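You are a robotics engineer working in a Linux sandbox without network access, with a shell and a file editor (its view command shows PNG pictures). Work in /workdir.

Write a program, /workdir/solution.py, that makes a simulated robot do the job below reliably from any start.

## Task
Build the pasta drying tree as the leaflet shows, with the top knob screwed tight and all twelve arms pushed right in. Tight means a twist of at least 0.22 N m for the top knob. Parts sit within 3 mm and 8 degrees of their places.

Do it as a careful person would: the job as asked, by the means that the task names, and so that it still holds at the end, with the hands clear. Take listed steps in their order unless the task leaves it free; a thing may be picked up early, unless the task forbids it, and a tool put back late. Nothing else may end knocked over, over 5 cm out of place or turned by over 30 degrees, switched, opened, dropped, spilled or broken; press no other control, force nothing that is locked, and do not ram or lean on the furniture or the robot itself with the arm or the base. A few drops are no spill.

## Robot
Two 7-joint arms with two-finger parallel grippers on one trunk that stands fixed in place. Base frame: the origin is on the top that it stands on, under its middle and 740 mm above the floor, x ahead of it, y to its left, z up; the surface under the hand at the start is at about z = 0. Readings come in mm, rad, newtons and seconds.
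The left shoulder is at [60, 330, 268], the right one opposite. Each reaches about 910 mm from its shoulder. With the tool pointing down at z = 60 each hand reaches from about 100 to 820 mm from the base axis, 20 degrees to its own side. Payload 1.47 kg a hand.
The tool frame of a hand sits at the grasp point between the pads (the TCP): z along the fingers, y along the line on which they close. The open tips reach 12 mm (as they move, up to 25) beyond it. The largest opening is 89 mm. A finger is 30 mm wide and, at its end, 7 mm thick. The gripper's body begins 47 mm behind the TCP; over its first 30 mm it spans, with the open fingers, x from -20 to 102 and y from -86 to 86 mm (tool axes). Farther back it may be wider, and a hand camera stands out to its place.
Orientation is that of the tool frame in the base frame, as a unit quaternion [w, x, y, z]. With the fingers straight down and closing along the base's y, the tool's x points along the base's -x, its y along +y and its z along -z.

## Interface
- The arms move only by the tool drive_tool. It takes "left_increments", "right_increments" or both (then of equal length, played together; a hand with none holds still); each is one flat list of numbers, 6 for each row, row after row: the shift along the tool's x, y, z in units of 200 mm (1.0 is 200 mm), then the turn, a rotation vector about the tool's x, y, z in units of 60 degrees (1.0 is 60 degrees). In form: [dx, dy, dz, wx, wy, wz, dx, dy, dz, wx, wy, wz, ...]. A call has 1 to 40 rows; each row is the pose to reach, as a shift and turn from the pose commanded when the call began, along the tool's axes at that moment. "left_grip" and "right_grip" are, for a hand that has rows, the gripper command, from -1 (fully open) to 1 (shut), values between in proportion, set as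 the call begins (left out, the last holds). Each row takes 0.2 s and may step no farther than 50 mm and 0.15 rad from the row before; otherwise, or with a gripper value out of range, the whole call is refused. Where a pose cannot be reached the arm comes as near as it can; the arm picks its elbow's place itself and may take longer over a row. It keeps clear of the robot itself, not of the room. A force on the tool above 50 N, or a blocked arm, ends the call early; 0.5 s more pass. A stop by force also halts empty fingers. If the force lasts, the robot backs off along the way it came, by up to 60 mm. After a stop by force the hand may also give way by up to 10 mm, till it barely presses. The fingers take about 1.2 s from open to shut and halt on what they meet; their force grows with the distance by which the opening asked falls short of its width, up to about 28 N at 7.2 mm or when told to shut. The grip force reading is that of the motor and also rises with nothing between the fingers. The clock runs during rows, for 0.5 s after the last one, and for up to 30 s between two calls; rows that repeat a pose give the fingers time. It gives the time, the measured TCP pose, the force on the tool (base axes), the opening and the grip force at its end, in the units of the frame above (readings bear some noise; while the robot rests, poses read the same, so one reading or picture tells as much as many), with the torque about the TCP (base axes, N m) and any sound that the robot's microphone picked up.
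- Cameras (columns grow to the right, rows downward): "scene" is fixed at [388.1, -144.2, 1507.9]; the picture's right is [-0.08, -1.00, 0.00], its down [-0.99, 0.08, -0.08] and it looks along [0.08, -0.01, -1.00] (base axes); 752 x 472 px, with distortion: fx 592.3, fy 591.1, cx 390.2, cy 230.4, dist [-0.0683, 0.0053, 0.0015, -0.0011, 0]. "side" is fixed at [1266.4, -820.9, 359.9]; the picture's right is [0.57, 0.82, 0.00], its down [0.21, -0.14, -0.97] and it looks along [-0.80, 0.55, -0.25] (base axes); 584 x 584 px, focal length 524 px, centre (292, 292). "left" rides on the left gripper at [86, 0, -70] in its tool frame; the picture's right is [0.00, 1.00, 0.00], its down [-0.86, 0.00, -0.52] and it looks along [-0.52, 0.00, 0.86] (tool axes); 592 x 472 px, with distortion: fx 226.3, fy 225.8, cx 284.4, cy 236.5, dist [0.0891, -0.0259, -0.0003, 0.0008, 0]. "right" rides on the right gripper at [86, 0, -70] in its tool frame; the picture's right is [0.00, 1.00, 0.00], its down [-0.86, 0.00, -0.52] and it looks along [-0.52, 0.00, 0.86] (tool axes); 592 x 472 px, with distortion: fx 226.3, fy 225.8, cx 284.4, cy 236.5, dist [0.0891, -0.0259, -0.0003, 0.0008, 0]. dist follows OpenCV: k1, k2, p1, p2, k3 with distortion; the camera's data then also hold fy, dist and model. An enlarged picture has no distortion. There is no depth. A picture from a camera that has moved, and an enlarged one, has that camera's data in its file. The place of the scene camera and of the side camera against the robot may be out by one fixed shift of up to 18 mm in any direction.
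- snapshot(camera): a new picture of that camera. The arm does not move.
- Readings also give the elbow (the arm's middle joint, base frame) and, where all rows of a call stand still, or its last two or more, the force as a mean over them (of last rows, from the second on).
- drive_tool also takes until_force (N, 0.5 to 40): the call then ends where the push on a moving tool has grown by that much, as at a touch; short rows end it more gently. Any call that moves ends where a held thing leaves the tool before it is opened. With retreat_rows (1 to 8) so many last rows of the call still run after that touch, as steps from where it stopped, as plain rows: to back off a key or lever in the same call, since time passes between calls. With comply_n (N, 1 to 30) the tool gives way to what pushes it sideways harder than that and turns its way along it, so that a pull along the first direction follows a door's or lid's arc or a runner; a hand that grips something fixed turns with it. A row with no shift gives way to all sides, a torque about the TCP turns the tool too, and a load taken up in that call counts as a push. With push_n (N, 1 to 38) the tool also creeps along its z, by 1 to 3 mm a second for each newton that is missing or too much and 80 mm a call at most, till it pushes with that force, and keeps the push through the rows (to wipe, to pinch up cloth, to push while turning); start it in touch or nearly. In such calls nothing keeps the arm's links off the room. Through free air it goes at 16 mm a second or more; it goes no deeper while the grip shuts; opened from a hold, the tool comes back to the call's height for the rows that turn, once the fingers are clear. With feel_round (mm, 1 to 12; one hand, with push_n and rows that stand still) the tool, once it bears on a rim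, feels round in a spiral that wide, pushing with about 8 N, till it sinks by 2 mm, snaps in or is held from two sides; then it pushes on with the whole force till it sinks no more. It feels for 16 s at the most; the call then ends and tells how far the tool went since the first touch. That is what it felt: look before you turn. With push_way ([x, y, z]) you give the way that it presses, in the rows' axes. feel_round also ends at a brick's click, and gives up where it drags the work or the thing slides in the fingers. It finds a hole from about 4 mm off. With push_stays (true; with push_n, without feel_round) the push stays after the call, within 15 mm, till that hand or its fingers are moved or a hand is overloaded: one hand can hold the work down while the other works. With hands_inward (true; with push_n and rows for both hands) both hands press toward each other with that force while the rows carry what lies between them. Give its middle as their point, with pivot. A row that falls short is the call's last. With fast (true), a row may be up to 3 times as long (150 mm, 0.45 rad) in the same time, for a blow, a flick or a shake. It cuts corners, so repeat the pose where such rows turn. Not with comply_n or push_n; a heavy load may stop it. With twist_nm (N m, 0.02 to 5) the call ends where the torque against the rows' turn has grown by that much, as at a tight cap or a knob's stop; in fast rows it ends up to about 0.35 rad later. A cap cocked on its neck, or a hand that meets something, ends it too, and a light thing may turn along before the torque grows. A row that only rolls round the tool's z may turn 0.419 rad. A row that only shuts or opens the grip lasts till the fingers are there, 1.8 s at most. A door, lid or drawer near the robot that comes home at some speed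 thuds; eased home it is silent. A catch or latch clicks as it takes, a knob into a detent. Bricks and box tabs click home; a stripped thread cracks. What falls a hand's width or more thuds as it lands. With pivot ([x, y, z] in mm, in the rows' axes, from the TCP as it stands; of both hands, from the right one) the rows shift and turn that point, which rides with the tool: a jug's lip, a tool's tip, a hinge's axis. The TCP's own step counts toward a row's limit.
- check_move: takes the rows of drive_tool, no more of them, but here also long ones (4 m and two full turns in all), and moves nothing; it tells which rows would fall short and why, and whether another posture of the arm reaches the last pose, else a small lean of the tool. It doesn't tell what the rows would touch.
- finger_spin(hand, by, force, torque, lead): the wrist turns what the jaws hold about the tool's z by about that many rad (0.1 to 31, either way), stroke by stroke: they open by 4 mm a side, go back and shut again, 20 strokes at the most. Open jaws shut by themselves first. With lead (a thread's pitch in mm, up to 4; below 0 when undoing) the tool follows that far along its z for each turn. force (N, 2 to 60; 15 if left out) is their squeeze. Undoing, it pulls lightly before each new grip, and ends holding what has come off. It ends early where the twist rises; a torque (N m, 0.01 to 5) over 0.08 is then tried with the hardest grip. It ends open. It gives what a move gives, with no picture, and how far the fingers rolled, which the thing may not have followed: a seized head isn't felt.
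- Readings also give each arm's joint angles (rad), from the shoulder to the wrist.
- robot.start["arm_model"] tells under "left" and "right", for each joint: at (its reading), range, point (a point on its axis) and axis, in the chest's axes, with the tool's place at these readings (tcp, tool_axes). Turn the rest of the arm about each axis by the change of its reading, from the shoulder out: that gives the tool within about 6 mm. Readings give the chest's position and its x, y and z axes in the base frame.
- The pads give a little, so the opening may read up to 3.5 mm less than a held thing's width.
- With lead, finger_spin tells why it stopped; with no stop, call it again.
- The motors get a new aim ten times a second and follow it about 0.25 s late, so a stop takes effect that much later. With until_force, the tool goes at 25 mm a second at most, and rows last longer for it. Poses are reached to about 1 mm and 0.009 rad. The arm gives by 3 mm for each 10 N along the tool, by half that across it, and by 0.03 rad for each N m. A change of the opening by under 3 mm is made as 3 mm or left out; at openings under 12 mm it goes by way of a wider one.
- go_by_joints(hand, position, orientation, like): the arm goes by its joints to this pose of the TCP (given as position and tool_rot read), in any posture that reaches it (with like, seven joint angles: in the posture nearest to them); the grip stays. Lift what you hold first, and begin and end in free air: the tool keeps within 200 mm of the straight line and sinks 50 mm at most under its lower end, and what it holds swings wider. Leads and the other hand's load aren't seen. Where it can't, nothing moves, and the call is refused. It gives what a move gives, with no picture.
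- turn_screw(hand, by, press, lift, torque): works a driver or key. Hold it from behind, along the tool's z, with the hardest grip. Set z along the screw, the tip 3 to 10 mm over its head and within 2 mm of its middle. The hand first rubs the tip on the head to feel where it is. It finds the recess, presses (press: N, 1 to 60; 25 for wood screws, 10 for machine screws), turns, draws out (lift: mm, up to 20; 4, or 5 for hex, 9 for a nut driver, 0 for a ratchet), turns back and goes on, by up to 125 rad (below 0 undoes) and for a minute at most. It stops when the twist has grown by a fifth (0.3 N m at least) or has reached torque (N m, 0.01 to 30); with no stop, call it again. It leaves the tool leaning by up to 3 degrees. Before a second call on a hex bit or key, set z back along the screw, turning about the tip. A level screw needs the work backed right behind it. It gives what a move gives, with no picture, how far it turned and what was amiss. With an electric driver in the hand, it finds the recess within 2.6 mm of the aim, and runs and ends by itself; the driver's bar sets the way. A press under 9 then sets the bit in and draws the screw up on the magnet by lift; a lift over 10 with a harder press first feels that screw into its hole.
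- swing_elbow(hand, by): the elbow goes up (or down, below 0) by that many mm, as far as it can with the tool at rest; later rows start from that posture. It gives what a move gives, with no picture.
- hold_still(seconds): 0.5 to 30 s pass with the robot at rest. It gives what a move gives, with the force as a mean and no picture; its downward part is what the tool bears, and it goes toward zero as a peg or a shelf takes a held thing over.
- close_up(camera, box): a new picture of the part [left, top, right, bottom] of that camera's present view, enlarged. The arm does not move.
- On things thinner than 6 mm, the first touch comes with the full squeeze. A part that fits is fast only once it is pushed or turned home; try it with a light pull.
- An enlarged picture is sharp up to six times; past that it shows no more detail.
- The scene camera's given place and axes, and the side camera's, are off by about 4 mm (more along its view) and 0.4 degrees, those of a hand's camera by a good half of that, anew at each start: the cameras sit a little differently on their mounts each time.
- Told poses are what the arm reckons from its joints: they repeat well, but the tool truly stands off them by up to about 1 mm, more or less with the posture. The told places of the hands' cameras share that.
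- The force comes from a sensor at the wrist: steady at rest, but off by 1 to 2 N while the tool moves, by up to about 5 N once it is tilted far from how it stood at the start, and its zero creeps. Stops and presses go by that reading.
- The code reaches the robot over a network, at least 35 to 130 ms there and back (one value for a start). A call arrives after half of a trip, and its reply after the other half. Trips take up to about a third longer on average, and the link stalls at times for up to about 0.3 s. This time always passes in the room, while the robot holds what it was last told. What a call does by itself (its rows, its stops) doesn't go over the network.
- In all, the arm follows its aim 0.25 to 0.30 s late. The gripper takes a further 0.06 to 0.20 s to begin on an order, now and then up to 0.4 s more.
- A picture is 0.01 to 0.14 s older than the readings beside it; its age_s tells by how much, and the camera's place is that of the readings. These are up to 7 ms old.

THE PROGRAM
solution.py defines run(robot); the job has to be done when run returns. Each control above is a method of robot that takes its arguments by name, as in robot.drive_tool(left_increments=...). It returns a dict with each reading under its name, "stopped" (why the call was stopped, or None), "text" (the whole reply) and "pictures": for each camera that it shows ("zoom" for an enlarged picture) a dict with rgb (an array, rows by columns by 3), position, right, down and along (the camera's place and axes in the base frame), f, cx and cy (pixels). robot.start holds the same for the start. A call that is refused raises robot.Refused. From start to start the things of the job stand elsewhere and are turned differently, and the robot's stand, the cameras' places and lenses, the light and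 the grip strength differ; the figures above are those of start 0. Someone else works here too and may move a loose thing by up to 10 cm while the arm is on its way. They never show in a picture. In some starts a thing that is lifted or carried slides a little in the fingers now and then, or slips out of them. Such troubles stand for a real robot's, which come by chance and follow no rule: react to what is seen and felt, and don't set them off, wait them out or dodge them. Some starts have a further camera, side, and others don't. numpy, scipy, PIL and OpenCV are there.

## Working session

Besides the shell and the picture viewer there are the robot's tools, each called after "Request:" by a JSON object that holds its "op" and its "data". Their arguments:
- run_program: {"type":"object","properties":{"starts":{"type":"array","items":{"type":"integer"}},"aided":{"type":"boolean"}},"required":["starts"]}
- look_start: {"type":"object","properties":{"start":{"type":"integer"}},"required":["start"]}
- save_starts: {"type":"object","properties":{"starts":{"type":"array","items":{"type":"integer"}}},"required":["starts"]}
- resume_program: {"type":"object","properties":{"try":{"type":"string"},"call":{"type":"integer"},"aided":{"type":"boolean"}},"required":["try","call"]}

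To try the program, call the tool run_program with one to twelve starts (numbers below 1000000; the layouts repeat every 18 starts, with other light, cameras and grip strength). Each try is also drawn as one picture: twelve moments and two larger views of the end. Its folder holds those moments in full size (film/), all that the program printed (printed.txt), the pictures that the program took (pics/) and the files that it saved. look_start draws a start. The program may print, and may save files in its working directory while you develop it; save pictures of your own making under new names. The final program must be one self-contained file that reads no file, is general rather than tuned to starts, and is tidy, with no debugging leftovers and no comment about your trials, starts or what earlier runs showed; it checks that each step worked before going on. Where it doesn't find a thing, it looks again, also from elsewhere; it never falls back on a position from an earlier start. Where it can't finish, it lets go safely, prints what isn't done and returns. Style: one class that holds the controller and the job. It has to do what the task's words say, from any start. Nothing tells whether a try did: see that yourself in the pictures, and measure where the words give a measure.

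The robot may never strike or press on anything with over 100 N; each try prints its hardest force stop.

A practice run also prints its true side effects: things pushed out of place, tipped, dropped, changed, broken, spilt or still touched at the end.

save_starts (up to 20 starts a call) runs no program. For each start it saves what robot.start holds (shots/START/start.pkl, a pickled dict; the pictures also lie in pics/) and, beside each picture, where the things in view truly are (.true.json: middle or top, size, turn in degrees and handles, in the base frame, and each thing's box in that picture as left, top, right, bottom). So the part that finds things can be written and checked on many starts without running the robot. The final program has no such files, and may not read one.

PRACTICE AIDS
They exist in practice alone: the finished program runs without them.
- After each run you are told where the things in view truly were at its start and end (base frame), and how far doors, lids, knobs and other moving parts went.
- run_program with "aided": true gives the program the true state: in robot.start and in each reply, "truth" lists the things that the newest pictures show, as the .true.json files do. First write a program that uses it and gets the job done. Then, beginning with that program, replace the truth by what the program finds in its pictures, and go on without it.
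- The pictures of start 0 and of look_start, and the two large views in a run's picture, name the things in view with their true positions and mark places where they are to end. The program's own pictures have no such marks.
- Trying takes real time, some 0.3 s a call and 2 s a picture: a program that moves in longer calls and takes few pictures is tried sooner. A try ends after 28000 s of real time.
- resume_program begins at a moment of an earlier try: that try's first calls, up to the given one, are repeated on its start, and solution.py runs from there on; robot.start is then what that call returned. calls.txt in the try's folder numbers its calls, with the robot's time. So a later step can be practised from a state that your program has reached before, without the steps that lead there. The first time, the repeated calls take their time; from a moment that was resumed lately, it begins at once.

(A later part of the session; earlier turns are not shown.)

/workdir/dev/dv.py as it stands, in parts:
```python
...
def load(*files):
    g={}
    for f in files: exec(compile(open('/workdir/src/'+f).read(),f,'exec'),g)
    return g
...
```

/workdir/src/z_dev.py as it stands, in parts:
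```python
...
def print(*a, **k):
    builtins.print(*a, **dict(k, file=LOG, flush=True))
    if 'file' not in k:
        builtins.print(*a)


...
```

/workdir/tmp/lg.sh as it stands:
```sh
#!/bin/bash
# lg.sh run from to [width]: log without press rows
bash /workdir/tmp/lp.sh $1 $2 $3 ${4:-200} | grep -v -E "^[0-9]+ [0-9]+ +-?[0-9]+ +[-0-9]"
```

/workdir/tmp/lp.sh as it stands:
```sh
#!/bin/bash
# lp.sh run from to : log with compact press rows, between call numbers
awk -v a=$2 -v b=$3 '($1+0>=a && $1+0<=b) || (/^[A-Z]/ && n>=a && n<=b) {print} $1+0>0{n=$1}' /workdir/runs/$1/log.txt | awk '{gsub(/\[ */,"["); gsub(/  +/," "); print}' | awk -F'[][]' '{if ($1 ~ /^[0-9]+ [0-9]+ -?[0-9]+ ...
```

```bash
cd /workdir; cat > tmp/tr.py <<'EOF'
import sys,pickle,glob,numpy as np
run=sys.argv[1]; names=sys.argv[2].split(','); last={}
for f in sorted(glob.glob(f'/workdir/runs/{run}/pic0*.pkl')+glob.glob(f'/workdir/runs/{run}/pic1*.pkl')):
    p=pickle.load(open(f,'rb')); out=[]
    for t in p['truth'] or []:
        if any(n in t['name'] for n in names):
            v=(t['name'],np.round(t['centre'],1).tolist(),round(t['yaw'],1))
            if t['name'] not in last or np.abs(np.subtract(v[1],last[t['name']][1])).max()>.6 or abs(v[2]-last[t['name']][2])>.6: out.append(v); last[t['name']]=v
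    if out: print(p['n'],p['by'],out, None if p['tree'] is None else (p['tree'][:2,3].round(1),round(np.degrees(np.arctan2(p['tree'][1,0],p['tree'][0,0]))+30,1)))
EOF
python3 tmp/tr.py 027_start61 foot,post,wand; bash tmp/lp.sh 027_start61 176 249; python3 -c "
import pickle; p=pickle.load(open('/workdir/runs/027_start61/pic0254.pkl','rb')); print(type(p['truth']), p['truth'][:2])"
```

```text
16 glance [('marble foot', [330.0, -315.0, 22.0], -53.0), ('beech post', [422.0, -102.0, 30.0], 35.0), ('noodle wand', [389.0, -146.0, 21.0], 35.0)] None
39 check_hold [('beech post', [330.0, -313.0, 195.0], -114.0)] (array([ 331. , -313.5]), np.float64(-52.8))
52 drop_rod [('beech post', [330.0, -315.0, 157.0], -113.0)] (array([ 330.1, -315.7]), np.float64(-52.2))
69 check_hold [('noodle wand', [339.0, -377.0, 147.0], 150.0)] (array([ 330.1, -315.7]), np.float64(-52.2))
78 drop_rod [('noodle wand', [338.0, -376.0, 108.0], 150.0)] (array([ 330.1, -315.7]), np.float64(-52.2))
112 measure [('noodle wand', [338.0, -377.0, 108.0], 150.0)] (array([ 330.2, -315.5]), np.float64(-51.6))
254 measure [('marble foot', [330.0, -315.0, 22.0], 50.0), ('beech post', [330.0, -315.0, 157.0], -13.0), ('noodle wand', [389.0, -294.0, 108.0], -107.0)] (array([ 330.8, -315.1]), np.float64(-51.7))
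176 250 ! drive_tool stopped in row 4 (right hand): the force on the tool changed by as much as was asked
176 250 seat knob -0.93 0.57 [0.5 0.5 0.6]
176 250 3  0. 0. 0. | 0.1 0.1 0.9
177 251 3  0.1 0. 0.  | -0.3 -0.1 2.5
178 258 4  0. 0. 0. | -0.2 -0.3 -3. 
179 259 4  0.5 0.1 0.1 | -0.2 -0.3 2.2
180 260 4  -0.1 0.1 0.  | 0. 0.1 4.4
181 266 0  0. 0. 0. | -0.5 0.1 4.8
182 267 0  0. -0.1 0.  | 0. 0.1 1. 
183 268 0  -0.1 -0.1 0.2 | -0.2 0.2 -1.7
184 270 thread [0. -0.4 -1.7] [331.4 -315.2 328.5] [-0.85 -0.92 0.55 2.34 0.43 1.63 1.77]
185 270 == screw the knob tight cpu 22 real 472
191 284 stroke [331.3 -315.5 325.6] [-0.77 -0.87 0.51 2.35 0.39 1.6 1.62] [-0.1 0.6 -0.1] 0.01 35.1 True
197 298 stroke [330.7 -314.9 324.9] [-0.76 -0.87 0.51 2.35 0.39 1.59 1.61] [0.2 0.4 -0.1] 0.0 35.6 True
203 312 stroke [330.8 -315.3 324.1] [-0.77 -0.88 0.51 2.36 0.39 1.59 1.61] [0. 0.6 -0.3] 0.0 35.6 True
209 326 stroke [331. -316.2 323.8] [-0.76 -0.87 0.51 2.35 0.38 1.59 1.61] [-0.2 0.6 0. ] 0.02 35.6 True
215 341 stroke [331.3 -315.8 322.5] [-0.77 -0.87 0.52 2.35 0.38 1.59 1.61] [-0.4 0.5 -0.1] 0.02 35.6 True
221 357 stroke [331. -315.2 322.3] [-0.75 -0.87 0.5 2.36 0.38 1.58 1.61] [0. 0.5 3.1] 0.03 35.6 True
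227 372 stroke [330.9 -313.7 320.8] [-0.76 -0.87 0.52 2.36 0.39 1.59 1.61] [0.3 0.1 0.1] 0.02 35.6 True
233 386 stroke [330.5 -314.1 320.2] [-0.74 -0.87 0.51 2.36 0.38 1.58 1.61] [0.2 0.5 0.4] 0.01 35.6 True
239 399 ! drive_tool stopped in row 28 (right hand): the torque grew by the amount asked
239 399 stroke [330.9 -314.4 319.7] [-0.72 -0.85 0.5 2.36 0.36 1.57 1.51] [0.1 0.4 0.2] -0.01 35.6 False
239 399 8  0. 0. 0. | -0.1 0. 0.1
240 400 8  0.2 0. -0.1 | -0.6 0.1 3.7
241 401 8  0.6 0.2 0.  | -1.2 0.3 7.6
247 408 twists [0.07 0.19 0.21 0.23 0.27 0.3 ] [0. 1. 7.5] [330.8 -314.2 319.8]
249 411 == push in 12 arms cpu 23 real 767
249 411 ease [50. 50. 50. 50. 50. 50. 50. 50. 50. 50. 11.2 50. 50. 50. 50. ]
249 411 pair 1 -52 50.0
249 411 fetch_arm left left [239.38 88.02 22. ] [2.6, 2.4, 2.3, 2.3, 2.4, 2.4]
<class 'list'> [{'name': 'marble foot', 'centre': [330.0, -315.0, 22.0], 'size': [170.0, 170.0, 44.0], 'yaw': 50.0, 'tilt': 0, 'foot_top_z': [0.0, 44.0]}, {'name': 'beech post', 'centre': [330.0, -315.0, 157.0], 'size': [28.0, 28.0, 275.0], 'yaw': -13.0, 'tilt': 0, 'foot_top_z': [19.0, 294.0]}]
```

```bash
cd /workdir; ls runs/027_start61/film; sed -n 174,192p runs/027_start61/calls.txt | cut -c1-200; for s in 55 59 63 64 70 71; do echo $s; bash tmp/lg.sh 027_start$s 0 2000 | grep -E "thread|stroke|twists|knob" | cut -c1-150; python3 tmp/tr.py 027_start$s foot | cut -c1-150| head -5; done
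```

```text
00_0s.png
01_28s.png
02_53s.png
03_75s.png
04_99s.png
05_125s.png
06_149s.png
07_190s.png
08_237s.png
09_300s.png
10_386s.png
11_470s.png
174 247.0 s drive_tool
175 248.2 s drive_tool
176 249.6 s drive_tool
177 250.6 s drive_tool
178 258.1 s drive_tool
179 259.1 s drive_tool
180 260.0 s drive_tool
181 266.5 s drive_tool
182 267.4 s drive_tool
183 268.4 s drive_tool
184 269.8 s drive_tool
185 270.5 s drive_tool
186 271.7 s drive_tool
187 272.4 s drive_tool
188 275.0 s drive_tool
189 276.2 s drive_tool
190 277.5 s drive_tool
191 284.3 s drive_tool
192 285.6 s drive_tool
55
16 16 found [('foot', 0.95), ('wand', 0.82), ('arm', 0.93), ('arm', 0.9), ('arm', 0.95), ('arm', 0.87), ('arm', 0.86), ('arm', 0.76), ('arm', 0.74), (
28 40 found [('arm', 0.9), ('arm', 0.96), ('arm', 1.0), ('arm', 0.97), ('arm', 0.89), ('spacer', 0.93), ('knob', 0.89)]
36 57 found [('knob', 1.0)]
50 77 found [('knob', 0.82)]
96 157 found [('arm', 0.84), ('arm', 0.95), ('knob', 1.0)]
121 203 found [('arm', 0.87), ('arm', 0.88), ('arm', 0.8), ('spacer', 0.78), ('knob', 1.0)]
131 222 found [('post', 0.9), ('cherry', 0.86), ('wand', 0.86), ('arm', 0.8), ('arm', 0.76), ('spacer', 0.91), ('knob', 0.94)]
258 434 == fit the knob cpu 83 real 704
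258 434 fetch knob []
258 434 fetch knob [('left', 4.5), ('right', 2.5)]
265 443 measure knob [114.86 27.46 15.15] [-0.24 0. ] [1.0] False True
268 450 take right knob [-0. 0.66 -0.18] 35.5
278 464 hold right knob 0.82 0.88 [-0.82 -0.02 -1.48 -0.13 3.22 -0. ] tip [1.26 0.06 -0.9 ] SLID
282 471 fetch knob [('right', 1.6)]
286 476 measure knob [279.85 -679.67 15.15] [175.91 0. ] [0.94] False True
289 483 take right knob [0.04 0.37 0.4 ] 35.5
295 490 hold right knob 0.95 0.95 [0.61 0.07 -0.55 0.22 0.09 -0. ] tip [0.67 -0.07 -0.55] SLID
299 496 seat knob -0.66 0.84 [0.1 -0.1 1. ]
305 512 thread [1.3 -0.4 -2.3] [279.3 -158.2 329. ] [-0.83 -1.25 0.7 2.26 0.73 1.95 1.58]
306 512 == screw the knob tight cpu 84 real 830
312 526 stroke [279.6 -159.3 325.7] [-0.8 -1.24 0.7 2.27 0.72 1.92 1.51] [0.5 0.7 0.3] 0.02 35.5 True
318 540 stroke [279.6 -159.4 324.6] [-0.8 -1.24 0.71 2.27 0.71 1.92 1.51] [0.3 0.2 0.6] 0.02 35.5 True
324 554 stroke [279. -159. 324.2] [-0.8 -1.25 0.71 2.27 0.71 1.92 1.51] [-0.3 0.4 0.6] 0.01 35.5 True
330 568 stroke [280. -159.4 323.6] [-0.81 -1.25 0.72 2.27 0.71 1.92 1.52] [0.1 -0.1 0.4] 0.0 35.5 True
336 582 stroke [280.2 -158.6 323. ] [-0.8 -1.25 0.71 2.28 0.72 1.92 1.52] [0.3 0. 0.5] 0.02 35.5 True
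342 596 stroke [279.9 -158.9 322.6] [-0.8 -1.24 0.71 2.28 0.72 1.91 1.52] [0.5 0. 0.5] 0.01 35.5 True
348 609 stroke [279.6 -158.5 321.8] [-0.79 -1.23 0.71 2.28 0.71 1.91 1.52] [0.7 -0.3 0.3] 0.03 35.5 True
354 623 stroke [280.2 -159.4 320.9] [-0.77 -1.23 0.7 2.3 0.71 1.89 1.52] [0.3 -0.2 0.5] 0.01 35.5 True
360 637 stroke [279.7 -159. 320.2] [-0.74 -1.2 0.71 2.29 0.69 1.87 1.44] [0.6 -0.1 0.3] -0.02 35.5 False
368 647 twists [0.02 0.05 0.08 0.26 0.27 0.33] [-0.1 0. 8.6] [279.9 -158.9 320.1]
16 glance [('marble foot', [229.0, -217.0, 22.0], -177.0)] None
75 measure [('marble foot', [281.0, -160.0, 22.0], -177.0)] None
376 measure [('marble foot', [279.0, -160.0, 22.0], -158.0)] (array([ 279.7, -159.5]), np.float64(183.7))
629 turn_tree [('marble foot', [280.0, -160.0, 22.0], 173.0)] (array([ 279.1, -159.7]), np.float64(179.6))
59
22 26 found [('arm', 0.99), ('arm', 0.94), ('arm', 0.98), ('arm', 0.85), ('arm', 0.82), ('arm', 0.77), ('knob', 1.0)]
27 35 found [('arm', 0.84), ('knob', 1.0)]
159 257 == fit the knob cpu 31 real 441
159 257 fetch knob [('left', 3.1), ('right', 4.4)]
163 263 measure knob [160.63 -130.55 15.15] [0.19 0. ] [0.96] False True
166 269 take left knob [-0.08 0.63 -0.2 ] 35.9
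182 298 hold left knob 0.94 0.91 [-0.01 0.05 0.02 -0.2 0.17 -0. ] tip [0.1 0.17 0.02] SLID
186 304 seat knob -1.25 0.25 [-0.5 0.6 3.2]
191 322 thread [0.1 -0.3 -2.7] [341.1 -138.3 328.3] [0.81 0.24 0.26 1.46 -0.06 1.44 -2.33]
192 322 == screw the knob tight cpu 39 real 566
198 337 stroke [340.3 -139.4 324.8] [0.81 0.25 0.26 1.46 -0.06 1.44 -2.13] [-1.1 0. -0.1] 0.01 35.5 True
204 353 stroke [340. -139.5 323.7] [0.86 0.25 0.21 1.45 -0.05 1.45 -2.15] [-0.7 -0.6 0.3] 0.02 35.5 True
210 368 stroke [340.8 -139.9 323. ] [0.83 0.26 0.24 1.45 -0.06 1.45 -2.14] [-1.1 0.2 0.1] 0.01 35.5 True
216 383 stroke [340. -139.7 321.9] [0.82 0.25 0.25 1.47 -0.06 1.43 -2.13] [-0.7 -0.3 0. ] 0.02 35.5 True
222 397 stroke [340.2 -139.6 321.2] [0.82 0.25 0.26 1.47 -0.07 1.44 -2.14] [-0.8 0. 0.1] -0.01 35.1 True
228 412 stroke [341.6 -139.7 320.3] [0.82 0.25 0.25 1.47 -0.06 1.43 -2.14] [-0.3 0.2 0.2] 0.03 35.5 True
234 427 stroke [341.3 -139.3 319.5] [0.81 0.25 0.26 1.48 -0.06 1.43 -2.14] [-0.9 -0.2 0.5] 0.01 35.5 True
240 441 stroke [339.4 -139. 319.2] [0.98 0.23 0.07 1.49 -0.02 1.42 -0.55] [-0.1 0.1 0.5] 0.0 35.5 False
254 457 twists [0.07 0.15 0.16 0.18 0.2 0.22 0.24 0.27 0.29 0.31] [-0.3 -0.6 7.3] [340.3 -139.2 319.1]
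16 glance [('marble foot', [337.0, -345.0, 22.0], -139.0)] None
47 measure [('marble foot', [340.0, -140.0, 22.0], -139.0)] None
261 measure [('marble foot', [340.0, -140.0, 22.0], 31.0)] (array([ 340.6, -139.4]), np.float64(-138.8))
622 turn_tree [('marble foot', [339.0, -141.0, 22.0], -25.0)] (array([ 339.7, -140.6]), np.float64(161.5))
63
16 54 found [('arm', 0.97), ('arm', 0.94), ('arm', 0.92), ('arm', 0.92), ('arm', 0.94), ('arm', 0.77), ('knob', 0.92)]
22 65 found [('foot', 0.96), ('post', 0.81), ('cherry', 0.81), ('walnut', 1.0), ('wand', 0.8), ('arm', 0.84), ('arm', 0.94), ('arm', 0.98), ('spacer',
27 76 found [('foot', 0.91), ('spacer', 0.8), ('knob', 0.92)]
200 365 == fit the knob cpu 87 real 645
200 365 fetch knob [('left', inf), ('right', 2.0)]
205 373 measure knob [154.73 169.27 15.15] [0.31 0. ] [0.91] False True
208 380 take right knob [-0.04 0.33 -0.1 ] 35.7
214 388 hold right knob 0.97 0.97 [-0.21 -0.03 -0.16 -0.16 0.24 -0. ] tip [-0.06 0.07 -0.16] SLID
218 394 seat knob -1.07 0.43 [-0.2 -0.4 3.7]
223 412 thread [-0.2 0.1 -4.5] [341.3 -278.9 327.1] [0.61 -0.71 -0.29 2.33 -0.19 1.49 1.69]
224 414 == screw the knob tight cpu 88 real 733
230 429 stroke [341.6 -278.9 324.4] [0.66 -0.71 -0.33 2.34 -0.21 1.49 1.53] [-0.2 0.1 -0.1] 0.02 35.7 True
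236 444 stroke [342.5 -278.9 323.6] [0.64 -0.71 -0.32 2.34 -0.21 1.48 1.52] [-0.5 0. -0.3] 0.03 35.7 True
242 459 stroke [341. -278.9 323.4] [0.65 -0.71 -0.32 2.34 -0.21 1.49 1.53] [-0.1 0.4 0.4] 0.02 35.7 True
248 473 stroke [340.7 -279.2 322.5] [0.64 -0.71 -0.33 2.34 -0.2 1.49 1.53] [-0.2 0.4 0.1] 0.02 35.7 True
254 487 stroke [341. -279.3 321.9] [0.64 -0.72 -0.32 2.35 -0.2 1.48 1.52] [-0.4 0.4 0. ] 0.0 35.7 True
260 501 stroke [341.3 -279.1 321.2] [0.64 -0.71 -0.31 2.35 -0.21 1.48 1.54] [-0.5 0.3 0. ] 0.01 35.7 True
266 514 stroke [341.4 -277.9 320.6] [0.63 -0.71 -0.31 2.35 -0.2 1.48 1.54] [-0.7 0.2 -0.4] 0.01 35.7 True
272 529 stroke [340.5 -279.8 319.8] [0.6 -0.71 -0.3 2.36 -0.19 1.47 1.52] [-0.5 0.4 -0.1] 0.01 35.7 True
278 542 stroke [341.6 -280.9 318.9] [0.61 -0.71 -0.31 2.35 -0.19 1.47 1.52] [-0.5 1. -0.4] 0.04 35.7 True
284 552 stroke [341.3 -279. 319.2] [1.54 -1.15 -0.73 2.29 -0.68 1.82 -1.24] [-0.3 0.1 -0.4] -0.01 35.7 False
295 565 twists [0.07 0.14 0.16 0.18 0.23 0.23 0.26 0.28 0.32] [-1.1 -0.1 7.5] [341.6 -279.1 319.1]
16 glance [('marble foot', [57.0, -164.0, 22.0], -6.0)] None
82 measure [('marble foot', [342.0, -280.0, 22.0], -6.0)] None
302 measure [('marble foot', [342.0, -279.0, 22.0], -178.0)] (array([ 341.4, -279.6]), np.float64(-5.1))
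417 inspect_pair [('marble foot', [341.0, -279.0, 22.0], -179.0)] (array([ 341.8, -278.5]), np.float64(-1.7))
560 turn_tree [('marble foot', [341.0, -280.0, 22.0], 155.0)] (array([ 341.3, -278.5]), np.float64(-19.8))
64
20 25 found [('arm', 0.95), ('arm', 0.97), ('arm', 0.93), ('arm', 0.91), ('arm', 0.91), ('arm', 0.86), ('spacer', 0.84), ('knob', 1.0)]
31 44 found [('arm', 0.97), ('arm', 0.89), ('arm', 0.87), ('arm', 0.88), ('arm', 0.91), ('spacer', 0.83), ('knob', 1.0)]
38 56 found [('knob', 0.95)]
63 94 found [('arm', 0.86), ('arm', 0.9), ('arm', 0.89), ('arm', 0.8), ('arm', 0.93), ('spacer', 0.8), ('knob', 1.0)]
175 279 == fit the knob cpu 57 real 500
175 279 fetch knob [('left', inf), ('right', 5.7)]
185 299 measure knob [61.57 -110.92 15.15] [-0.25 0. ] [0.95] False True
188 306 take right knob [-0.3 -0.34 -0.7 ] 35.6
198 319 hold right knob 0.52 0.65 [1.4 -0.19 -2.22 0.98 -1.64 0. ] tip [0.35 -0.81 -2.23] SLID
202 324 seat knob 0.17 1.67 [-0.6 -0.2 0.5]
208 343 thread [-0.9 0.4 -3.1] [350.3 -288.4 327.2] [-0.51 -0.71 0.46 2.29 0.27 1.53 1.87]
209 344 == screw the knob tight cpu 64 real 613
215 361 stroke [349.1 -288.3 324.2] [-0.47 -0.72 0.42 2.31 0.27 1.51 1.69] [-1.7 -0.1 0.2] 0.02 35.6 True
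221 376 stroke [349.8 -289. 323.8] [-0.46 -0.71 0.41 2.31 0.27 1.51 1.71] [-1.7 0.5 0.4] 0.04 35.6 True
227 391 stroke [348.8 -289.4 322.7] [-0.46 -0.71 0.42 2.31 0.26 1.51 1.71] [-2.2 0.4 0.7] 0.02 35.6 True
233 407 stroke [349.6 -289.5 321.9] [-0.44 -0.7 0.4 2.32 0.26 1.5 1.7 ] [-1.6 0.1 0.3] 0.02 35.6 True
239 423 stroke [348.7 -289. 321.1] [-0.45 -0.71 0.41 2.32 0.26 1.51 1.71] [-1. 0.1 0.4] 0.03 35.6 True
245 438 stroke [348.9 -288.4 320.3] [-0.44 -0.7 0.4 2.32 0.26 1.5 1.71] [-1.3 -0.1 0.2] 0.0 35.6 True
251 454 stroke [348.4 -288.4 319.4] [-0.46 -0.71 0.42 2.33 0.27 1.5 1.71] [-1.9 0.7 1. ] 0.01 35.6 True
257 470 stroke [348.9 -289.3 318.9] [-0.44 -0.71 0.41 2.33 0.26 1.5 1.71] [-1.6 0.8 0.3] 0.03 35.6 True
263 483 stroke [348.6 -288.8 318.8] [-0.03 -0.65 0.13 2.34 0.07 1.45 0.33] [-0.6 -0.3 -0.1] -0.04 35.6 False
274 496 twists [0.09 0.13 0.17 0.2 0.21 0.23 0.27 0.29 0.33] [-2.4 0.7 7.3] [349. -288.5 318.5]
15 glance [('marble foot', [350.0, -289.0, 22.0], -84.0)] None
281 measure [('marble foot', [347.0, -288.0, 22.0], -77.0)] (array([ 349.1, -289.1]), np.float64(-84.2))
70
15 14 found [('foot', 0.98), ('post', 0.93), ('post', 0.69), ('cherry', 0.79), ('walnut', 0.99), ('arm', 0.81), ('arm', 0.74), ('spacer', 0.78), ('kno
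21 25 found [('arm', 0.95), ('arm', 0.98), ('arm', 0.95), ('arm', 0.97), ('arm', 0.87), ('arm', 0.98), ('spacer', 0.77), ('knob', 1.0)]
31 42 found [('arm', 0.99), ('spacer', 0.8), ('knob', 1.0)]
43 58 found [('arm', 0.98), ('spacer', 0.79), ('knob', 1.0)]
84 121 found [('spacer', 0.82), ('spacer', 0.88), ('knob', 0.99)]
112 161 found [('arm', 0.83), ('arm', 0.92), ('arm', 0.8), ('arm', 0.97), ('arm', 0.8), ('arm', 0.84), ('spacer', 0.89), ('knob', 1.0)]
118 169 found [('cherry', 0.91), ('walnut', 0.94), ('arm', 1.0), ('arm', 1.0), ('arm', 0.98), ('arm', 0.97), ('arm', 0.75), ('arm', 0.82), ('knob', 0.
132 193 found [('arm', 0.86), ('arm', 0.86), ('arm', 0.86), ('arm', 0.87), ('arm', 0.8), ('spacer', 0.88), ('knob', 0.99)]
144 211 found [('arm', 0.81), ('arm', 0.84), ('arm', 0.91), ('arm', 0.91), ('arm', 0.82), ('spacer', 0.85), ('knob', 1.0)]
167 242 found [('arm', 0.85), ('arm', 0.86), ('arm', 0.94), ('arm', 0.8), ('spacer', 0.86), ('knob', 0.97)]
197 287 found [('arm', 0.91), ('arm', 0.93), ('spacer', 0.81), ('knob', 0.96)]
208 303 found [('cherry', 0.97), ('walnut', 0.81), ('wand', 0.81), ('arm', 0.95), ('arm', 0.95), ('arm', 0.78), ('spacer', 0.91), ('knob', 0.91), ('kn
318 476 == fit the knob cpu 106 real 775
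318 476 fetch knob [('left', inf), ('right', 8.2)]
327 489 measure knob [132.58 -149.28 15.15] [-0.06 0. ] [0.93] False True
330 495 take right knob [-0.18 -0.52 -0.8 ] 35.5
344 512 hold right knob 0.87 0.87 [0.34 0.12 -0.69 -0.05 0. -0. ] tip [0.34 0.16 -0.69] SLID
348 518 seat knob -0.95 0.55 [0.2 0.1 0.6]
354 532 thread [0. 0. -2.] [331.9 -282.6 330.6] [1.31 1.63 -2.58 2.19 0.88 2.37 1.48]
355 532 == screw the knob tight cpu 106 real 862
361 549 stroke [331.8 -283.1 326.9] [1.31 1.62 -2.56 2.19 0.88 2.37 1.48] [-0.8 1.3 -0.4] 0.02 35.5 True
367 562 stroke [331.7 -282.8 326.4] [1.31 1.63 -2.57 2.2 0.88 2.37 1.49] [-0.4 0.7 -0.4] 0.01 35.5 True
373 576 stroke [332.6 -282.8 325.9] [1.3 1.64 -2.57 2.19 0.88 2.38 1.48] [-0.8 1.7 -0.1] 0.01 35.5 True
379 591 stroke [332.5 -283.4 325.2] [1.32 1.63 -2.56 2.2 0.89 2.37 1.48] [-0.6 0.6 0.2] 0.0 35.5 True
385 605 stroke [332.5 -283. 324.6] [1.32 1.63 -2.56 2.2 0.89 2.36 1.49] [-1.5 1.5 3.3] 0.03 35.5 True
391 620 stroke [330.5 -283.4 323.9] [1.33 1.63 -2.57 2.21 0.89 2.36 1.49] [-0.2 0.4 -0.1] 0.02 36.0 True
397 633 stroke [331.3 -283.2 323.4] [1.32 1.63 -2.56 2.21 0.89 2.37 1.48] [-0.4 1.1 -0.1] 0.01 35.5 True
403 647 stroke [331. -282.7 322.2] [1.32 1.65 -2.57 2.22 0.89 2.37 1.48] [0.3 0.1 -0.2] 0.03 35.5 True
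409 660 stroke [330.8 -283. 321.4] [1.33 1.64 -2.56 2.22 0.89 2.35 1.49] [-0.1 0.6 -0.2] 0.08 35.5 True
415 668 stroke [331.7 -282.9 321.8] [2.24 0.99 -2.51 2.33 0.52 1.68 -1.41] [-0.3 0.1 0.1] 0.0 35.5 False
423 678 twists [0.02 0.07 0.08 0.22 0.27 0.3 ] [-1.4 0.7 7.2] [331.9 -282.8 321.7]
15 glance [('marble foot', [331.0, -283.0, 22.0], -75.0)] None
71
21 26 found [('foot', 0.9), ('cherry', 0.68), ('arm', 0.95), ('arm', 0.98), ('arm', 0.96), ('arm', 0.94), ('arm', 0.95), ('spacer', 1.0), ('knob', 1.0
45 74 found [('arm', 0.9), ('arm', 0.95), ('arm', 0.92), ('knob', 0.83)]
120 202 found [('cherry', 0.78), ('arm', 0.96), ('arm', 0.95), ('arm', 1.0), ('arm', 0.91), ('arm', 0.85), ('spacer', 0.84), ('knob', 1.0)]
251 390 found [('arm', 0.92), ('arm', 0.91), ('arm', 0.98), ('arm', 0.88), ('arm', 0.93), ('spacer', 0.9), ('knob', 1.0)]
323 505 == fit the knob cpu 78 real 802
323 505 fetch knob [('left', inf), ('right', 6.8)]
333 529 measure knob [-8.08 -111.77 15.15] [0.35 0. ] [0.88] False True
336 536 take right knob [-0.04 -0.57 0.7 ] 35.7
346 550 hold right knob 0.78 0.86 [-0.94 0.17 0.59 -0.01 0.7 0. ] tip [-0.51 0.17 0.58] SLID
350 555 seat knob -1.7 -0.2 [0. -0.8 3.7]
355 569 thread [0.1 0. -1.5] [378.6 -241.6 327.7] [-1.09 -0.98 0.81 2.17 0.67 1.72 1.77]
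356 570 == screw the knob tight cpu 85 real 903
362 583 stroke [380.6 -239.8 324.5] [-1.07 -0.96 0.83 2.17 0.65 1.7 1.68] [0.3 -0.9 0.2] 0.0 35.7 True
368 599 stroke [379.8 -239.7 323.9] [-1.06 -0.95 0.82 2.18 0.65 1.7 1.68] [0.1 -0.9 -0.1] 0.02 35.7 True
374 613 stroke [379.5 -240.8 323.4] [-1.06 -0.95 0.82 2.18 0.64 1.69 1.68] [0. -1.1 -0.1] 0.02 35.7 True
380 626 stroke [380.6 -240.7 322.5] [-1.04 -0.93 0.82 2.18 0.63 1.68 1.68] [-0.1 -1.3 -0.1] 0.02 35.7 True
386 640 stroke [380.1 -240.6 321.5] [-1.04 -0.94 0.82 2.18 0.64 1.68 1.68] [-0.5 -1.4 -0.1] 0.02 35.7 True
392 655 stroke [379.8 -240.5 321.1] [-1.04 -0.94 0.82 2.19 0.63 1.68 1.68] [-0.1 -1.1 0.1] 0.0 35.7 True
398 671 stroke [380. -240.8 319.7] [-1.02 -0.92 0.82 2.19 0.63 1.66 1.68] [-0.5 -1.1 0.1] 0.02 35.7 True
404 684 stroke [379.7 -240.4 319.3] [-1.01 -0.92 0.82 2.2 0.62 1.66 1.69] [-0.5 -1.3 0.2] 0.02 35.7 True
410 696 stroke [380.6 -241.1 318.6] [-0.6 -0.66 0.64 2.23 0.37 1.48 0.33] [-0.1 -1. 0.5] -0.01 35.7 False
420 707 twists [0.05 0.15 0.17 0.2 0.22 0.27 0.26 0.31] [-1.4 -1.8 7.6] [380.3 -241. 318.5]
15 glance [('marble foot', [155.0, -202.0, 22.0], -52.0)] None
104 measure [('marble foot', [379.0, -241.0, 22.0], -52.0)] None
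428 glance [('marble foot', [380.0, -241.0, 22.0], -52.0)] (array([ 379.8, -240.6]), np.float64(-52.9))
681 turn_tree [('marble foot', [379.0, -241.0, 22.0], 14.0)] (array([ 379.6, -240.7]), np.float64(6.8))
790 inspect_pair [('marble foot', [379.0, -240.0, 22.0], 14.0)] (array([ 379.2, -240.4]), np.float64(12.3))
```

View /workdir/runs/027_start61/film.png

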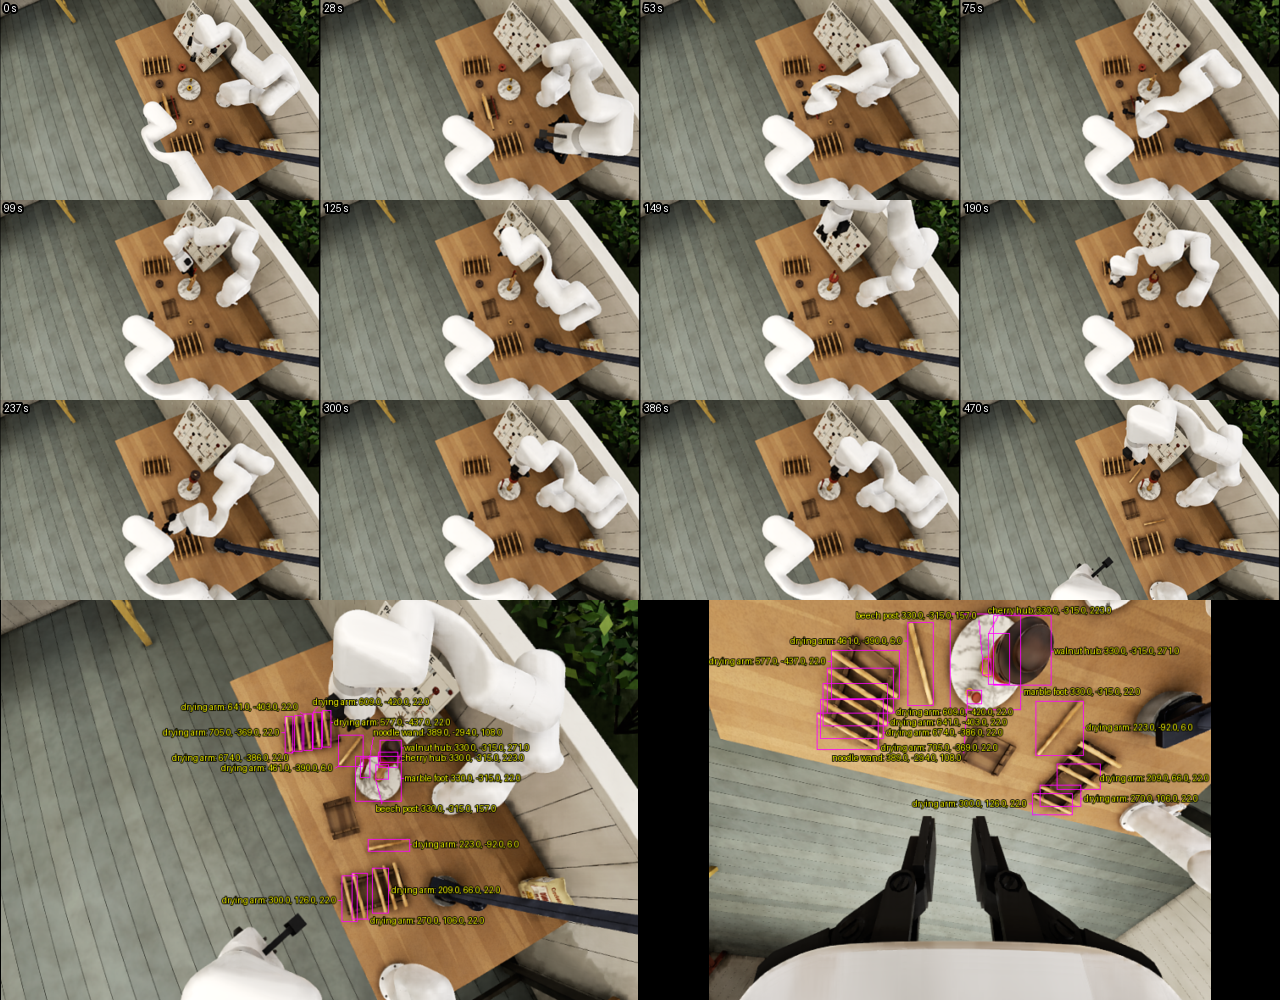

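```bash
cd /workdir; for s in 54 55 56 59 63 64 66 70 71; do echo "=== $s"; bash tmp/lg.sh 027_start$s 0 2000 170 | grep -E " site | ease | pair | face |turned"| uniq | head -24; done
```

```text
=== 54
53 80 site [407.5 -213.32 0. ] 1.18 0.0 [inf inf inf 3.7 1.2 0.8 0.5 1. 1. 1. 2.9 inf inf inf inf]
=== 55
57 88 site [400. 240. 0.] 5.12 3.72 [inf inf 2.8 1.4 0.9 0.6 0.5 0.7 1.1 inf inf inf inf inf inf]
57 88 site [400. 280. 0.] 5.33 3.81 [inf inf 3.8 1.5 1. 1. 0.6 0.6 0.9 inf inf inf inf inf inf]
57 88 site [320. -120. 0.] 5.24 3.83 [inf inf 5.1 6.6 6.5 4.4 0.9 1.4 1.7 1.4 0.7 1. 2.2 inf inf]
57 88 site [280. -160. 0.] 4.43 2.69 [inf inf inf inf 14.9 8. 2.6 1.5 1.6 0.9 1.1 1.1 1.7 5.2 inf]
57 88 site [360. 260. 0.] 5.72 3.73 [9.8 3. 2. 1.5 1.3 0.6 0.6 0.9 3. 5. inf inf inf inf inf]
57 88 site [280. -120. 0.] 7.74 3.77 [inf 3.9 5.4 10.8 12.1 7.6 4. 1.9 2.2 1.4 0.8 inf 1.6 6.4 inf]
57 88 site [228.26 -215.69 0. ] inf 0.0 [inf inf inf inf inf inf 5.3 3.2 3. 1.8 inf 1.5 inf inf inf]
57 88 site [320. 260. 0.] 5.76 3.71 [inf 2. 1.7 1.4 0.8 0.8 1.1 2.6 4.3 11.9 inf inf inf inf inf]
370 651 ease [50. 50. 50. 50. 50. 50. 3.2 2.1 1.5 1.4 1.3 3.7 3.3 5.8 50. ]
370 651 pair 5 -56 1.46
408 710 face 5 0.0 2.29
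516 840 pair 5 -51 1.43
532 864 face 5 0.0 1.99
613 952 face 5 -20.0 0.93
625 970 turned [-20. -35.89] [-1.5 -2.7 -0.1] [3.6 2.5 0.4]
626 972 turned [-20. -19.9] [0.7 0.7 3.6] [0.8 -0.9 0.3]
631 977 pair 7 -3 3.38
663 1022 pair 7 -3 3.38
674 1043 face 7 0.0 3.66
681 1064 pair 7 -3 3.38
681 1064 face 7 0.0 3.66
687 1090 pair 7 -3 3.38
687 1090 face 7 0.0 3.66
692 1113 pair 7 -3 3.38
=== 56
55 82 site [100. -120. 0.] inf 2.75 [1. 1.2 1.9 inf inf inf inf inf inf inf inf inf inf inf inf]
55 82 site [8.26 -161.66 0. ] inf 0.0 [inf inf inf 5.3 5.2 inf inf inf inf inf inf inf inf inf inf]
55 82 site [60. -140. 0.] inf 2.64 [1.1 1.5 1.8 4.2 inf inf inf inf inf inf inf inf inf 10.1 inf]
55 82 site [-40. -160. 0.] inf 2.62 [inf inf inf inf 2.7 inf inf inf inf inf inf inf inf inf inf]
55 82 site [-20. 160. 0.] inf 3.31 [inf inf inf inf inf inf inf inf 2.3 3.3 3.7 inf inf inf inf]
55 82 site [-80. -160. 0.] inf 2.72 [inf inf inf inf inf inf inf inf inf inf inf inf inf inf inf]
55 82 site [-120. 120. 0.] inf 3.27 [inf inf inf inf inf inf inf inf inf inf inf inf inf inf inf]
55 82 site [-60. 160. 0.] inf 3.32 [inf inf inf inf inf inf inf inf inf 1.7 inf inf inf inf inf]
=== 59
32 42 site [336.78 -346.4 0. ] inf 0.0 [inf inf inf inf inf inf 3.1 3.8 2.7 3.4 inf inf inf inf inf]
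32 42 site [340. -140. 0.] 4.39 3.02 [inf inf inf inf 3.6 1.6 1. 0.9 1.4 1.1 0.9 1.4 4.3 inf inf]
32 42 site [340. -100. 0.] 4.89 3.12 [inf inf 5.6 inf 4.5 1.8 0.9 1.1 2. 1.8 0.9 1.5 inf inf inf]
32 42 site [300. -120. 0.] 5.33 3.07 [inf inf 7.2 inf inf 4.3 3.2 2.3 1.9 1.7 1.2 1.7 1.9 4.8 inf]
32 42 site [400. -300. 0.] 5.07 3.7 [inf inf inf inf 1.2 0.8 0.5 1.9 1.1 1.4 4.5 inf inf inf inf]
32 42 site [400. -260. 0.] 4.94 3.77 [inf inf inf inf 0.9 0.6 0.5 1.1 0.7 1.2 3. inf inf inf inf]
32 42 site [380. -220. 0.] 5.22 3.83 [inf inf inf 3.1 1.5 0.7 0.5 0.4 0.8 0.9 1.4 4.3 inf inf inf]
32 42 site [380. -360. 0.] 7.17 2.61 [inf inf inf inf inf 3.3 1.6 4.1 2.2 2.1 4.6 inf inf inf inf]
256 460 ease [50. 50. 50. 50. 3.6 1.6 1. 0.8 1.3 1. 0.8 1.3 4.2 50. 50. ]
256 460 pair 3 -79 0.87
285 505 face 3 0.0 2.08
402 644 pair 5 -27 0.88
419 667 face 5 0.0 2.03
503 756 pair 3 -88 0.99
531 797 face 3 0.0 2.04
605 876 face 5 -50.0 1.06
618 898 turned [-50. -66.07] [-3.4 -0.3 2. ] [3.1 1.2 0.7]
619 900 turned [-50. -50.04] [0.8 0.6 -2.4] [-1.4 -0.5 0.5]
624 905 pair 7 -23 1.02
654 949 face 7 0.0 1.91
780 1081 pair 7 -25 0.95
780 1081 face 7 0.0 0.69
858 1158 pair 7 -25 0.94
858 1158 face 7 0.0 0.68
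=== 63
42 100 site [340. -280. 0.] 5.75 4.27 [inf inf inf 3.7 1.6 0.9 0.4 0.4 0.9 1.1 1.5 1.9 inf inf inf]
42 100 site [300. -260. 0.] 6.48 4.16 [inf inf inf 12. 5.1 2.3 1.1 0.7 0.5 1. 1.2 3.4 inf inf inf]
42 100 site [360. 400. 0.] 8.27 4.11 [inf inf 4.2 1.8 1.2 0.8 0.9 1.2 inf inf inf inf inf inf inf]
42 100 site [260. -240. 0.] 7.29 4.05 [inf inf inf inf inf 5.1 3.2 2.1 1.3 0.9 1. 2.4 inf inf inf]
42 100 site [160. 0. 0.] 10.73 4.99 [inf inf 1.7 2.5 4.1 5.8 5.1 5.7 4.1 2.8 1.9 inf inf inf 4.2]
42 100 site [160. -80. 0.] inf 3.84 [inf 1.2 2.3 5.6 inf inf 15.2 3.6 3. 2.7 inf inf inf 3.8 5.4]
42 100 site [160. -40. 0.] 12.71 4.91 [inf 3.2 1.7 3.4 6.2 10.5 7.8 3.1 3.2 1.9 inf inf inf inf 2.1]
42 100 site [160. 40. 0.] 11.53 5.08 [inf inf inf 1.6 3.3 3.2 4.9 10.4 6.4 3.6 2. 3.4 inf inf inf]
297 568 ease [50. 50. 50. 3.5 1.5 0.8 0.4 0.3 0.7 0.9 1.2 1.6 50. 50. 50. ]
297 568 pair 11 -65 0.55
332 618 face 11 0.0 2.01
422 715 pair 9 -122 1.71
448 752 face 9 0.0 2.53
543 854 face 11 -20.0 0.47
556 875 turned [-20. -36.17] [-2.5 4.7 0.7] [2.3 -3.8 0.3]
557 877 turned [-20. -20.42] [-0.3 3.3 0.3] [-0.6 -4.2 0.3]
562 882 pair 1 -23 1.38
591 923 face 1 0.0 2.09
698 1050 pair 1 -23 1.39
716 1074 face 1 0.0 2.09
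835 1211 pair 1 -28 1.25
844 1223 face 1 0.0 1.98
930 1318 pair 0 -57 0.72
973 1381 face 0 0.0 0.78
=== 64
51 74 site [348.42 -290.17 0. ] 2.03 0.0 [inf inf inf 4.1 2.5 1.9 1.4 0.8 1.6 1.8 2. 2.2 inf inf inf]
276 500 ease [50. 50. 50. 4. 2.3 1.7 1.3 0.8 0.9 1.8 1.9 2.1 50. 50. 50. ]
276 500 pair 1 -84 1.07
298 532 face 1 0.0 1.87
376 617 pair 3 -18 2.04
420 688 face 3 0.0 inf
420 688 pair 3 -18 2.04
420 688 face 3 0.0 inf
420 688 pair 3 -18 2.04
420 688 face 3 0.0 inf
420 688 pair 3 -18 2.04
420 688 face 3 0.0 inf
420 688 pair 3 -18 2.04
420 688 face 3 0.0 inf
420 688 pair 3 -18 2.04
420 688 face 3 0.0 inf
420 688 pair 3 -18 2.04
420 688 face 3 0.0 inf
=== 66
53 76 site [351.94 -302.7 0. ] 5.44 0.0 [inf inf inf inf inf 5.4 2.7 4.4 4.7 1.9 4.2 inf inf inf inf]
53 76 site [400. -300. 0.] 5.91 2.62 [inf inf inf inf 3.3 2.2 0.8 2. 1.3 1.4 4.5 inf inf inf inf]
53 76 site [400. -260. 0.] 4.73 2.66 [inf inf inf inf 1.5 0.8 0.8 1.4 2.1 1.2 3. inf inf inf inf]
53 76 site [380. -220. 0.] 4.12 2.72 [inf inf inf 3.4 1.7 1. 0.9 0.7 1.9 1. 1.4 4.4 inf inf inf]
53 76 site [440. -260. 0.] 5.4 2.74 [inf inf inf inf 1.3 0.8 0.7 1.4 0.9 2.7 inf inf inf inf inf]
53 76 site [420. -220. 0.] 4.02 2.77 [inf inf inf inf 1.1 0.8 0.6 1.1 0.7 1.3 inf inf inf inf inf]
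53 76 site [360. -260. 0.] 5.58 2.61 [inf inf inf 6.6 3.2 1.9 1.3 1.5 3.2 3. 1.8 5.5 inf inf inf]
53 76 site [340. -200. 0.] 5.1 2.76 [inf inf inf inf 5. 2.5 1.6 1.6 2.3 3.9 2.3 2.1 6.5 inf inf]
=== 70
48 66 site [328.81 -281.48 0. ] 2.9 0.0 [inf inf inf 5.5 2.9 2. 1.3 1.2 1.9 3. 1.4 2.9 inf inf inf]
425 681 ease [50. 50. 50. 4.7 2.4 1.5 0.9 0.8 1.5 3. 1.1 2.8 50. 50. 50. ]
425 681 pair 1 -75 0.83
448 720 face 1 0.0 1.76
526 805 pair 3 -16 2.6
548 839 face 3 0.0 inf
548 839 pair 3 -16 2.6
548 839 face 3 0.0 inf
548 839 pair 3 -16 2.6
548 839 face 3 0.0 inf
548 839 pair 3 -16 2.6
548 839 face 3 0.0 inf
548 839 pair 3 -16 2.6
548 839 face 3 0.0 inf
548 839 pair 3 -16 2.6
548 839 face 3 0.0 inf
548 839 pair 3 -16 2.6
548 839 face 3 0.0 inf
=== 71
60 95 site [240. -60. 0.] 12.0 2.92 [inf 2.1 3.8 6.2 9.1 inf 4.8 2.4 2.3 2.3 1. inf inf 1.8 5.2]
60 95 site [380. -240. 0.] 5.47 4.07 [inf inf inf 2.6 1.2 0.9 0.7 0.7 2.3 0.8 1.4 4.5 inf inf inf]
60 95 site [220. -20. 0.] 8.66 2.99 [inf 1.9 2.4 4. 5.7 8.6 5.2 3. 3.6 2.8 1.2 inf inf 6.8 inf]
60 95 site [260. -140. 0.] 8.12 2.81 [inf 4.3 inf inf inf inf 5.3 2.3 2.1 1.3 3.4 inf 1.9 5.4 inf]
60 95 site [340. -220. 0.] 5.87 3.97 [inf inf inf 6.6 3.6 2.2 1.4 1.4 1.3 1.1 1.7 1.9 4.6 inf inf]
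60 95 site [240. -100. 0.] 6.8 2.84 [inf 2.6 5.6 inf inf inf inf 3. 2.2 1.5 2.9 inf 4. 3.8 inf]
60 95 site [340. -260. 0.] 5.89 3.99 [inf inf inf 6.1 3. 2. 1.5 1.1 1.3 3.6 1.8 1.9 inf inf inf]
60 95 site [300. -180. 0.] 6.32 3.87 [inf inf inf inf inf 4.8 2.4 1.7 1.2 1.5 2.2 1.4 2.6 inf inf]
428 717 ease [50. 50. 50. 2.4 1.3 0.6 0.8 0.6 1.9 0.9 1.5 4.5 50. 50. 50. ]
428 717 pair 11 -113 0.97
450 750 face 11 0.0 2.2
551 852 pair 1 -55 1.6
575 886 face 1 0.0 1.79
662 975 face 11 60.0 1.37
677 1005 turned [60. 76.36] [0. 2.3 -0.1] [-1.3 -3.4 1.5]
678 1007 turned [60. 60.35] [-1.9 1.1 -0.1] [1.9 -2. 0.9]
683 1012 pair 9 -110 0.86
706 1045 face 9 0.0 2.17
803 1146 pair 10 -77 0.66
827 1185 face 10 0.0 0.71
918 1284 face 10 -20.0 1.0
930 1304 turned [-20. -36.19] [-1.2 3.1 1.2] [2.3 -4. 0.4]
931 1306 turned [-20. -20.32] [1.5 1.4 0.3] [-1.8 -3.2 2.5]
936 1311 pair 0 -43 0.97
```

```bash
cd /workdir; bash tmp/lg.sh 027_start54 0 2000 170 | grep -v -E "hold|locate|seat|stands" | cut -c1-170
```

```text
0 0 == look for the parts cpu 1 real 0
2 2 calibrate left [-1.26 -0.75 0.54] [1.]
3 2 calibrate right [2.68 1.79 -1.54] [1.]
9 7 glance [530. -310. 0.] right 1.07
16 16 found [('foot', 0.97), ('post', 0.96), ('cherry', 0.76), ('walnut', 0.99), ('arm', 0.98), ('arm', 1.0), ('arm', 0.95), ('arm', 0.92), ('arm', 0.95), ('arm', 1.0)]
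16 16 glance [80. 30. 0.] left 0.34
22 29 found [('arm', 0.91), ('arm', 1.0), ('arm', 0.96), ('arm', 0.95), ('arm', 0.82), ('spacer', 0.77), ('knob', 1.0)]
22 29 glance [-110. -20. 0.] left 2.25
27 38 found [('spacer', 0.91), ('knob', 1.0)]
27 38 glance [120. -440. 0.] right 1.27
33 46 found [('walnut', 0.76)]
33 46 glance [690. -700. 0.] right 2.3
39 54 found [('walnut', 0.82), ('arm', 0.92), ('arm', 0.91), ('arm', 0.96), ('arm', 0.95), ('arm', 0.88), ('arm', 0.94)]
39 54 glance [160. 360. 0.] left 1.63
46 68 found [('arm', 0.94), ('arm', 0.94), ('arm', 0.86)]
46 68 glance [-170. 710. 0.] left 0.89
53 80 found []
53 80 loose [('arm', [273.0, -28.0, 6.0], 0.97), ('arm', [289.0, 5.0, 6.0], 0.93), ('arm', [304.0, 39.0, 6.0], 0.92), ('arm', [319.0, 73.0, 6.0], 0.88), ('arm', [335.0, 1
53 80 == stand the foot cpu 35 real 206
53 80 site [407.5 -213.32 0. ] 1.18 0.0 [inf inf inf 3.7 1.2 0.8 0.5 1. 1. 1. 2.9 inf inf inf inf]
53 80 == fit the post cpu 35 real 207
53 80 fetch post [('left', 4.2), ('right', 2.9)]
59 91 measure post [556.75 -62.45 30.2 ] [140.51 0. ] [0.95, 0.57, 0.66, 0.47] (0.95, 30.2, 0.2) True
62 98 take right post [-0.03 -0.59 -0.02] 28.0
73 115 ! drive_tool stopped in row 17 (right hand): the force on the tool changed by as much as was asked
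78 120 == fit the wand cpu 36 real 257
78 120 glance [-110. -30. 0.] left 2.9
85 130 found [('spacer', 0.86), ('knob', 1.0)]
85 130 glance [800. -280. 0.] right 1.66
92 139 found [('cherry', 0.9), ('arm', 0.98), ('arm', 0.95), ('arm', 0.98), ('arm', 0.95), ('arm', 0.95), ('arm', 0.98)]
92 139 glance [0. 390. 0.] left 1.11
100 150 found []
100 150 glance [-10. -20. 0.] left 0.81
107 162 found [('arm', 0.99), ('arm', 0.91), ('arm', 0.98), ('arm', 0.88), ('spacer', 0.79), ('knob', 0.98)]
107 162 glance [50. -410. 0.] left 1.39
113 172 found [('knob', 1.0)]
113 172 glance [70. 390. 0.] right 1.56
120 184 found []
120 184 glance [500. 70. 0.] left 0.15
127 194 found [('cherry', 0.9), ('wand', 0.82), ('arm', 1.0), ('arm', 0.98), ('arm', 0.94), ('arm', 0.95), ('arm', 1.0), ('arm', 0.85)]
127 194 fetch wand [('left', inf), ('right', 2.9)]
133 206 measure wand [536.2 -114.68 20.5 ] [140.45 0. ] [0.98, 0.68, 0.87, 0.66] (0.99, 21.0, 0.0) True
136 213 take right wand [0.56 -0.2 0.21] 9.9
147 230 ! drive_tool stopped in row 18 (right hand): the force on the tool changed by as much as was asked
152 236 == fit the cherry cpu 60 real 433
152 236 fetch cherry [('right', 3.1)]
156 240 measure cherry [610.16 -289.92 14. ] [10.23 0. ] [0.81] False True
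158 244 ! drive_tool stopped in row 10 (right hand): the force on the tool changed by as much as was asked
159 245 take right cherry [0.16 0.18 -11.6 ] 73.9
161 247 == fit the cherry cpu 60 real 445
161 247 glance [610. -290. 0.] right 0.35
167 252 found [('cherry', 0.77), ('walnut', 1.0), ('arm', 0.97), ('arm', 0.94), ('arm', 0.92), ('arm', 0.92), ('arm', 0.93), ('arm', 0.98)]
167 252 fetch cherry [('right', 1.5)]
170 259 measure cherry [618.13 -352.14 14. ] [21.58 0. ] [0.94] False True
173 266 take right cherry [0.42 -0.17 0.2 ] 57.3
184 284 == fit the spacer cpu 64 real 499
184 284 fetch spacer []
184 284 fetch spacer [('left', 5.3), ('right', 5.0)]
190 292 measure spacer [132.73 -223.77 10. ] [-0.09 0. ] [0.99] False True
193 298 take right spacer [-0.48 0.21 -0.03] 31.7
202 311 ! drive_tool stopped in row 11 (right hand): the force on the tool changed by as much as was asked
204 314 fetch spacer [('right', 2.6)]
209 321 measure spacer [410.14 -460.82 10. ] [-33.74 0. ] [0.96] False True
212 327 take right spacer [-0.21 0.04 -0.5 ] 31.2
225 348 == fit the walnut cpu 66 real 584
225 348 fetch walnut [('right', 1.9)]
229 353 measure walnut [511.5 -436.24 14. ] [27.68 0. ] [0.9] False True
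232 359 take right walnut [0.5 0.16 -0.6 ] 57.3
241 373 ! drive_tool stopped in row 17 (right hand): the force on the tool changed by as much as was asked
243 376 == fit the knob cpu 66 real 624
243 376 fetch knob [('left', inf), ('right', 9.9)]
Could not fit the knob: the right hand found no way
245 383 == fit the knob cpu 72 real 634
245 383 fetch knob [('left', inf), ('right', 9.9)]
Could not fit the knob: the right hand found no way
245 383 == fit the knob cpu 77 real 640
245 383 fetch knob [('left', inf), ('right', 9.9)]
Could not fit the knob: the right hand found no way
245 383 == fit the knob cpu 82 real 645
245 383 fetch knob [('left', inf), ('right', 9.9)]
Could not fit the knob: the right hand found no way
245 383 == fit the knob cpu 87 real 651
245 383 fetch knob [('left', inf), ('right', 9.9)]
Could not fit the knob: the right hand found no way
245 383 == fit the knob cpu 92 real 656
245 383 fetch knob [('left', inf), ('right', 9.9)]
Could not fit the knob: the right hand found no way
245 383 == fit the knob cpu 98 real 661
245 383 fetch knob [('left', inf), ('right', 9.9)]
Could not fit the knob: the right hand found no way
Not done: fit the knob; screw the knob tight; push in 12 arms
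246 415 end cpu 103 real 691
```

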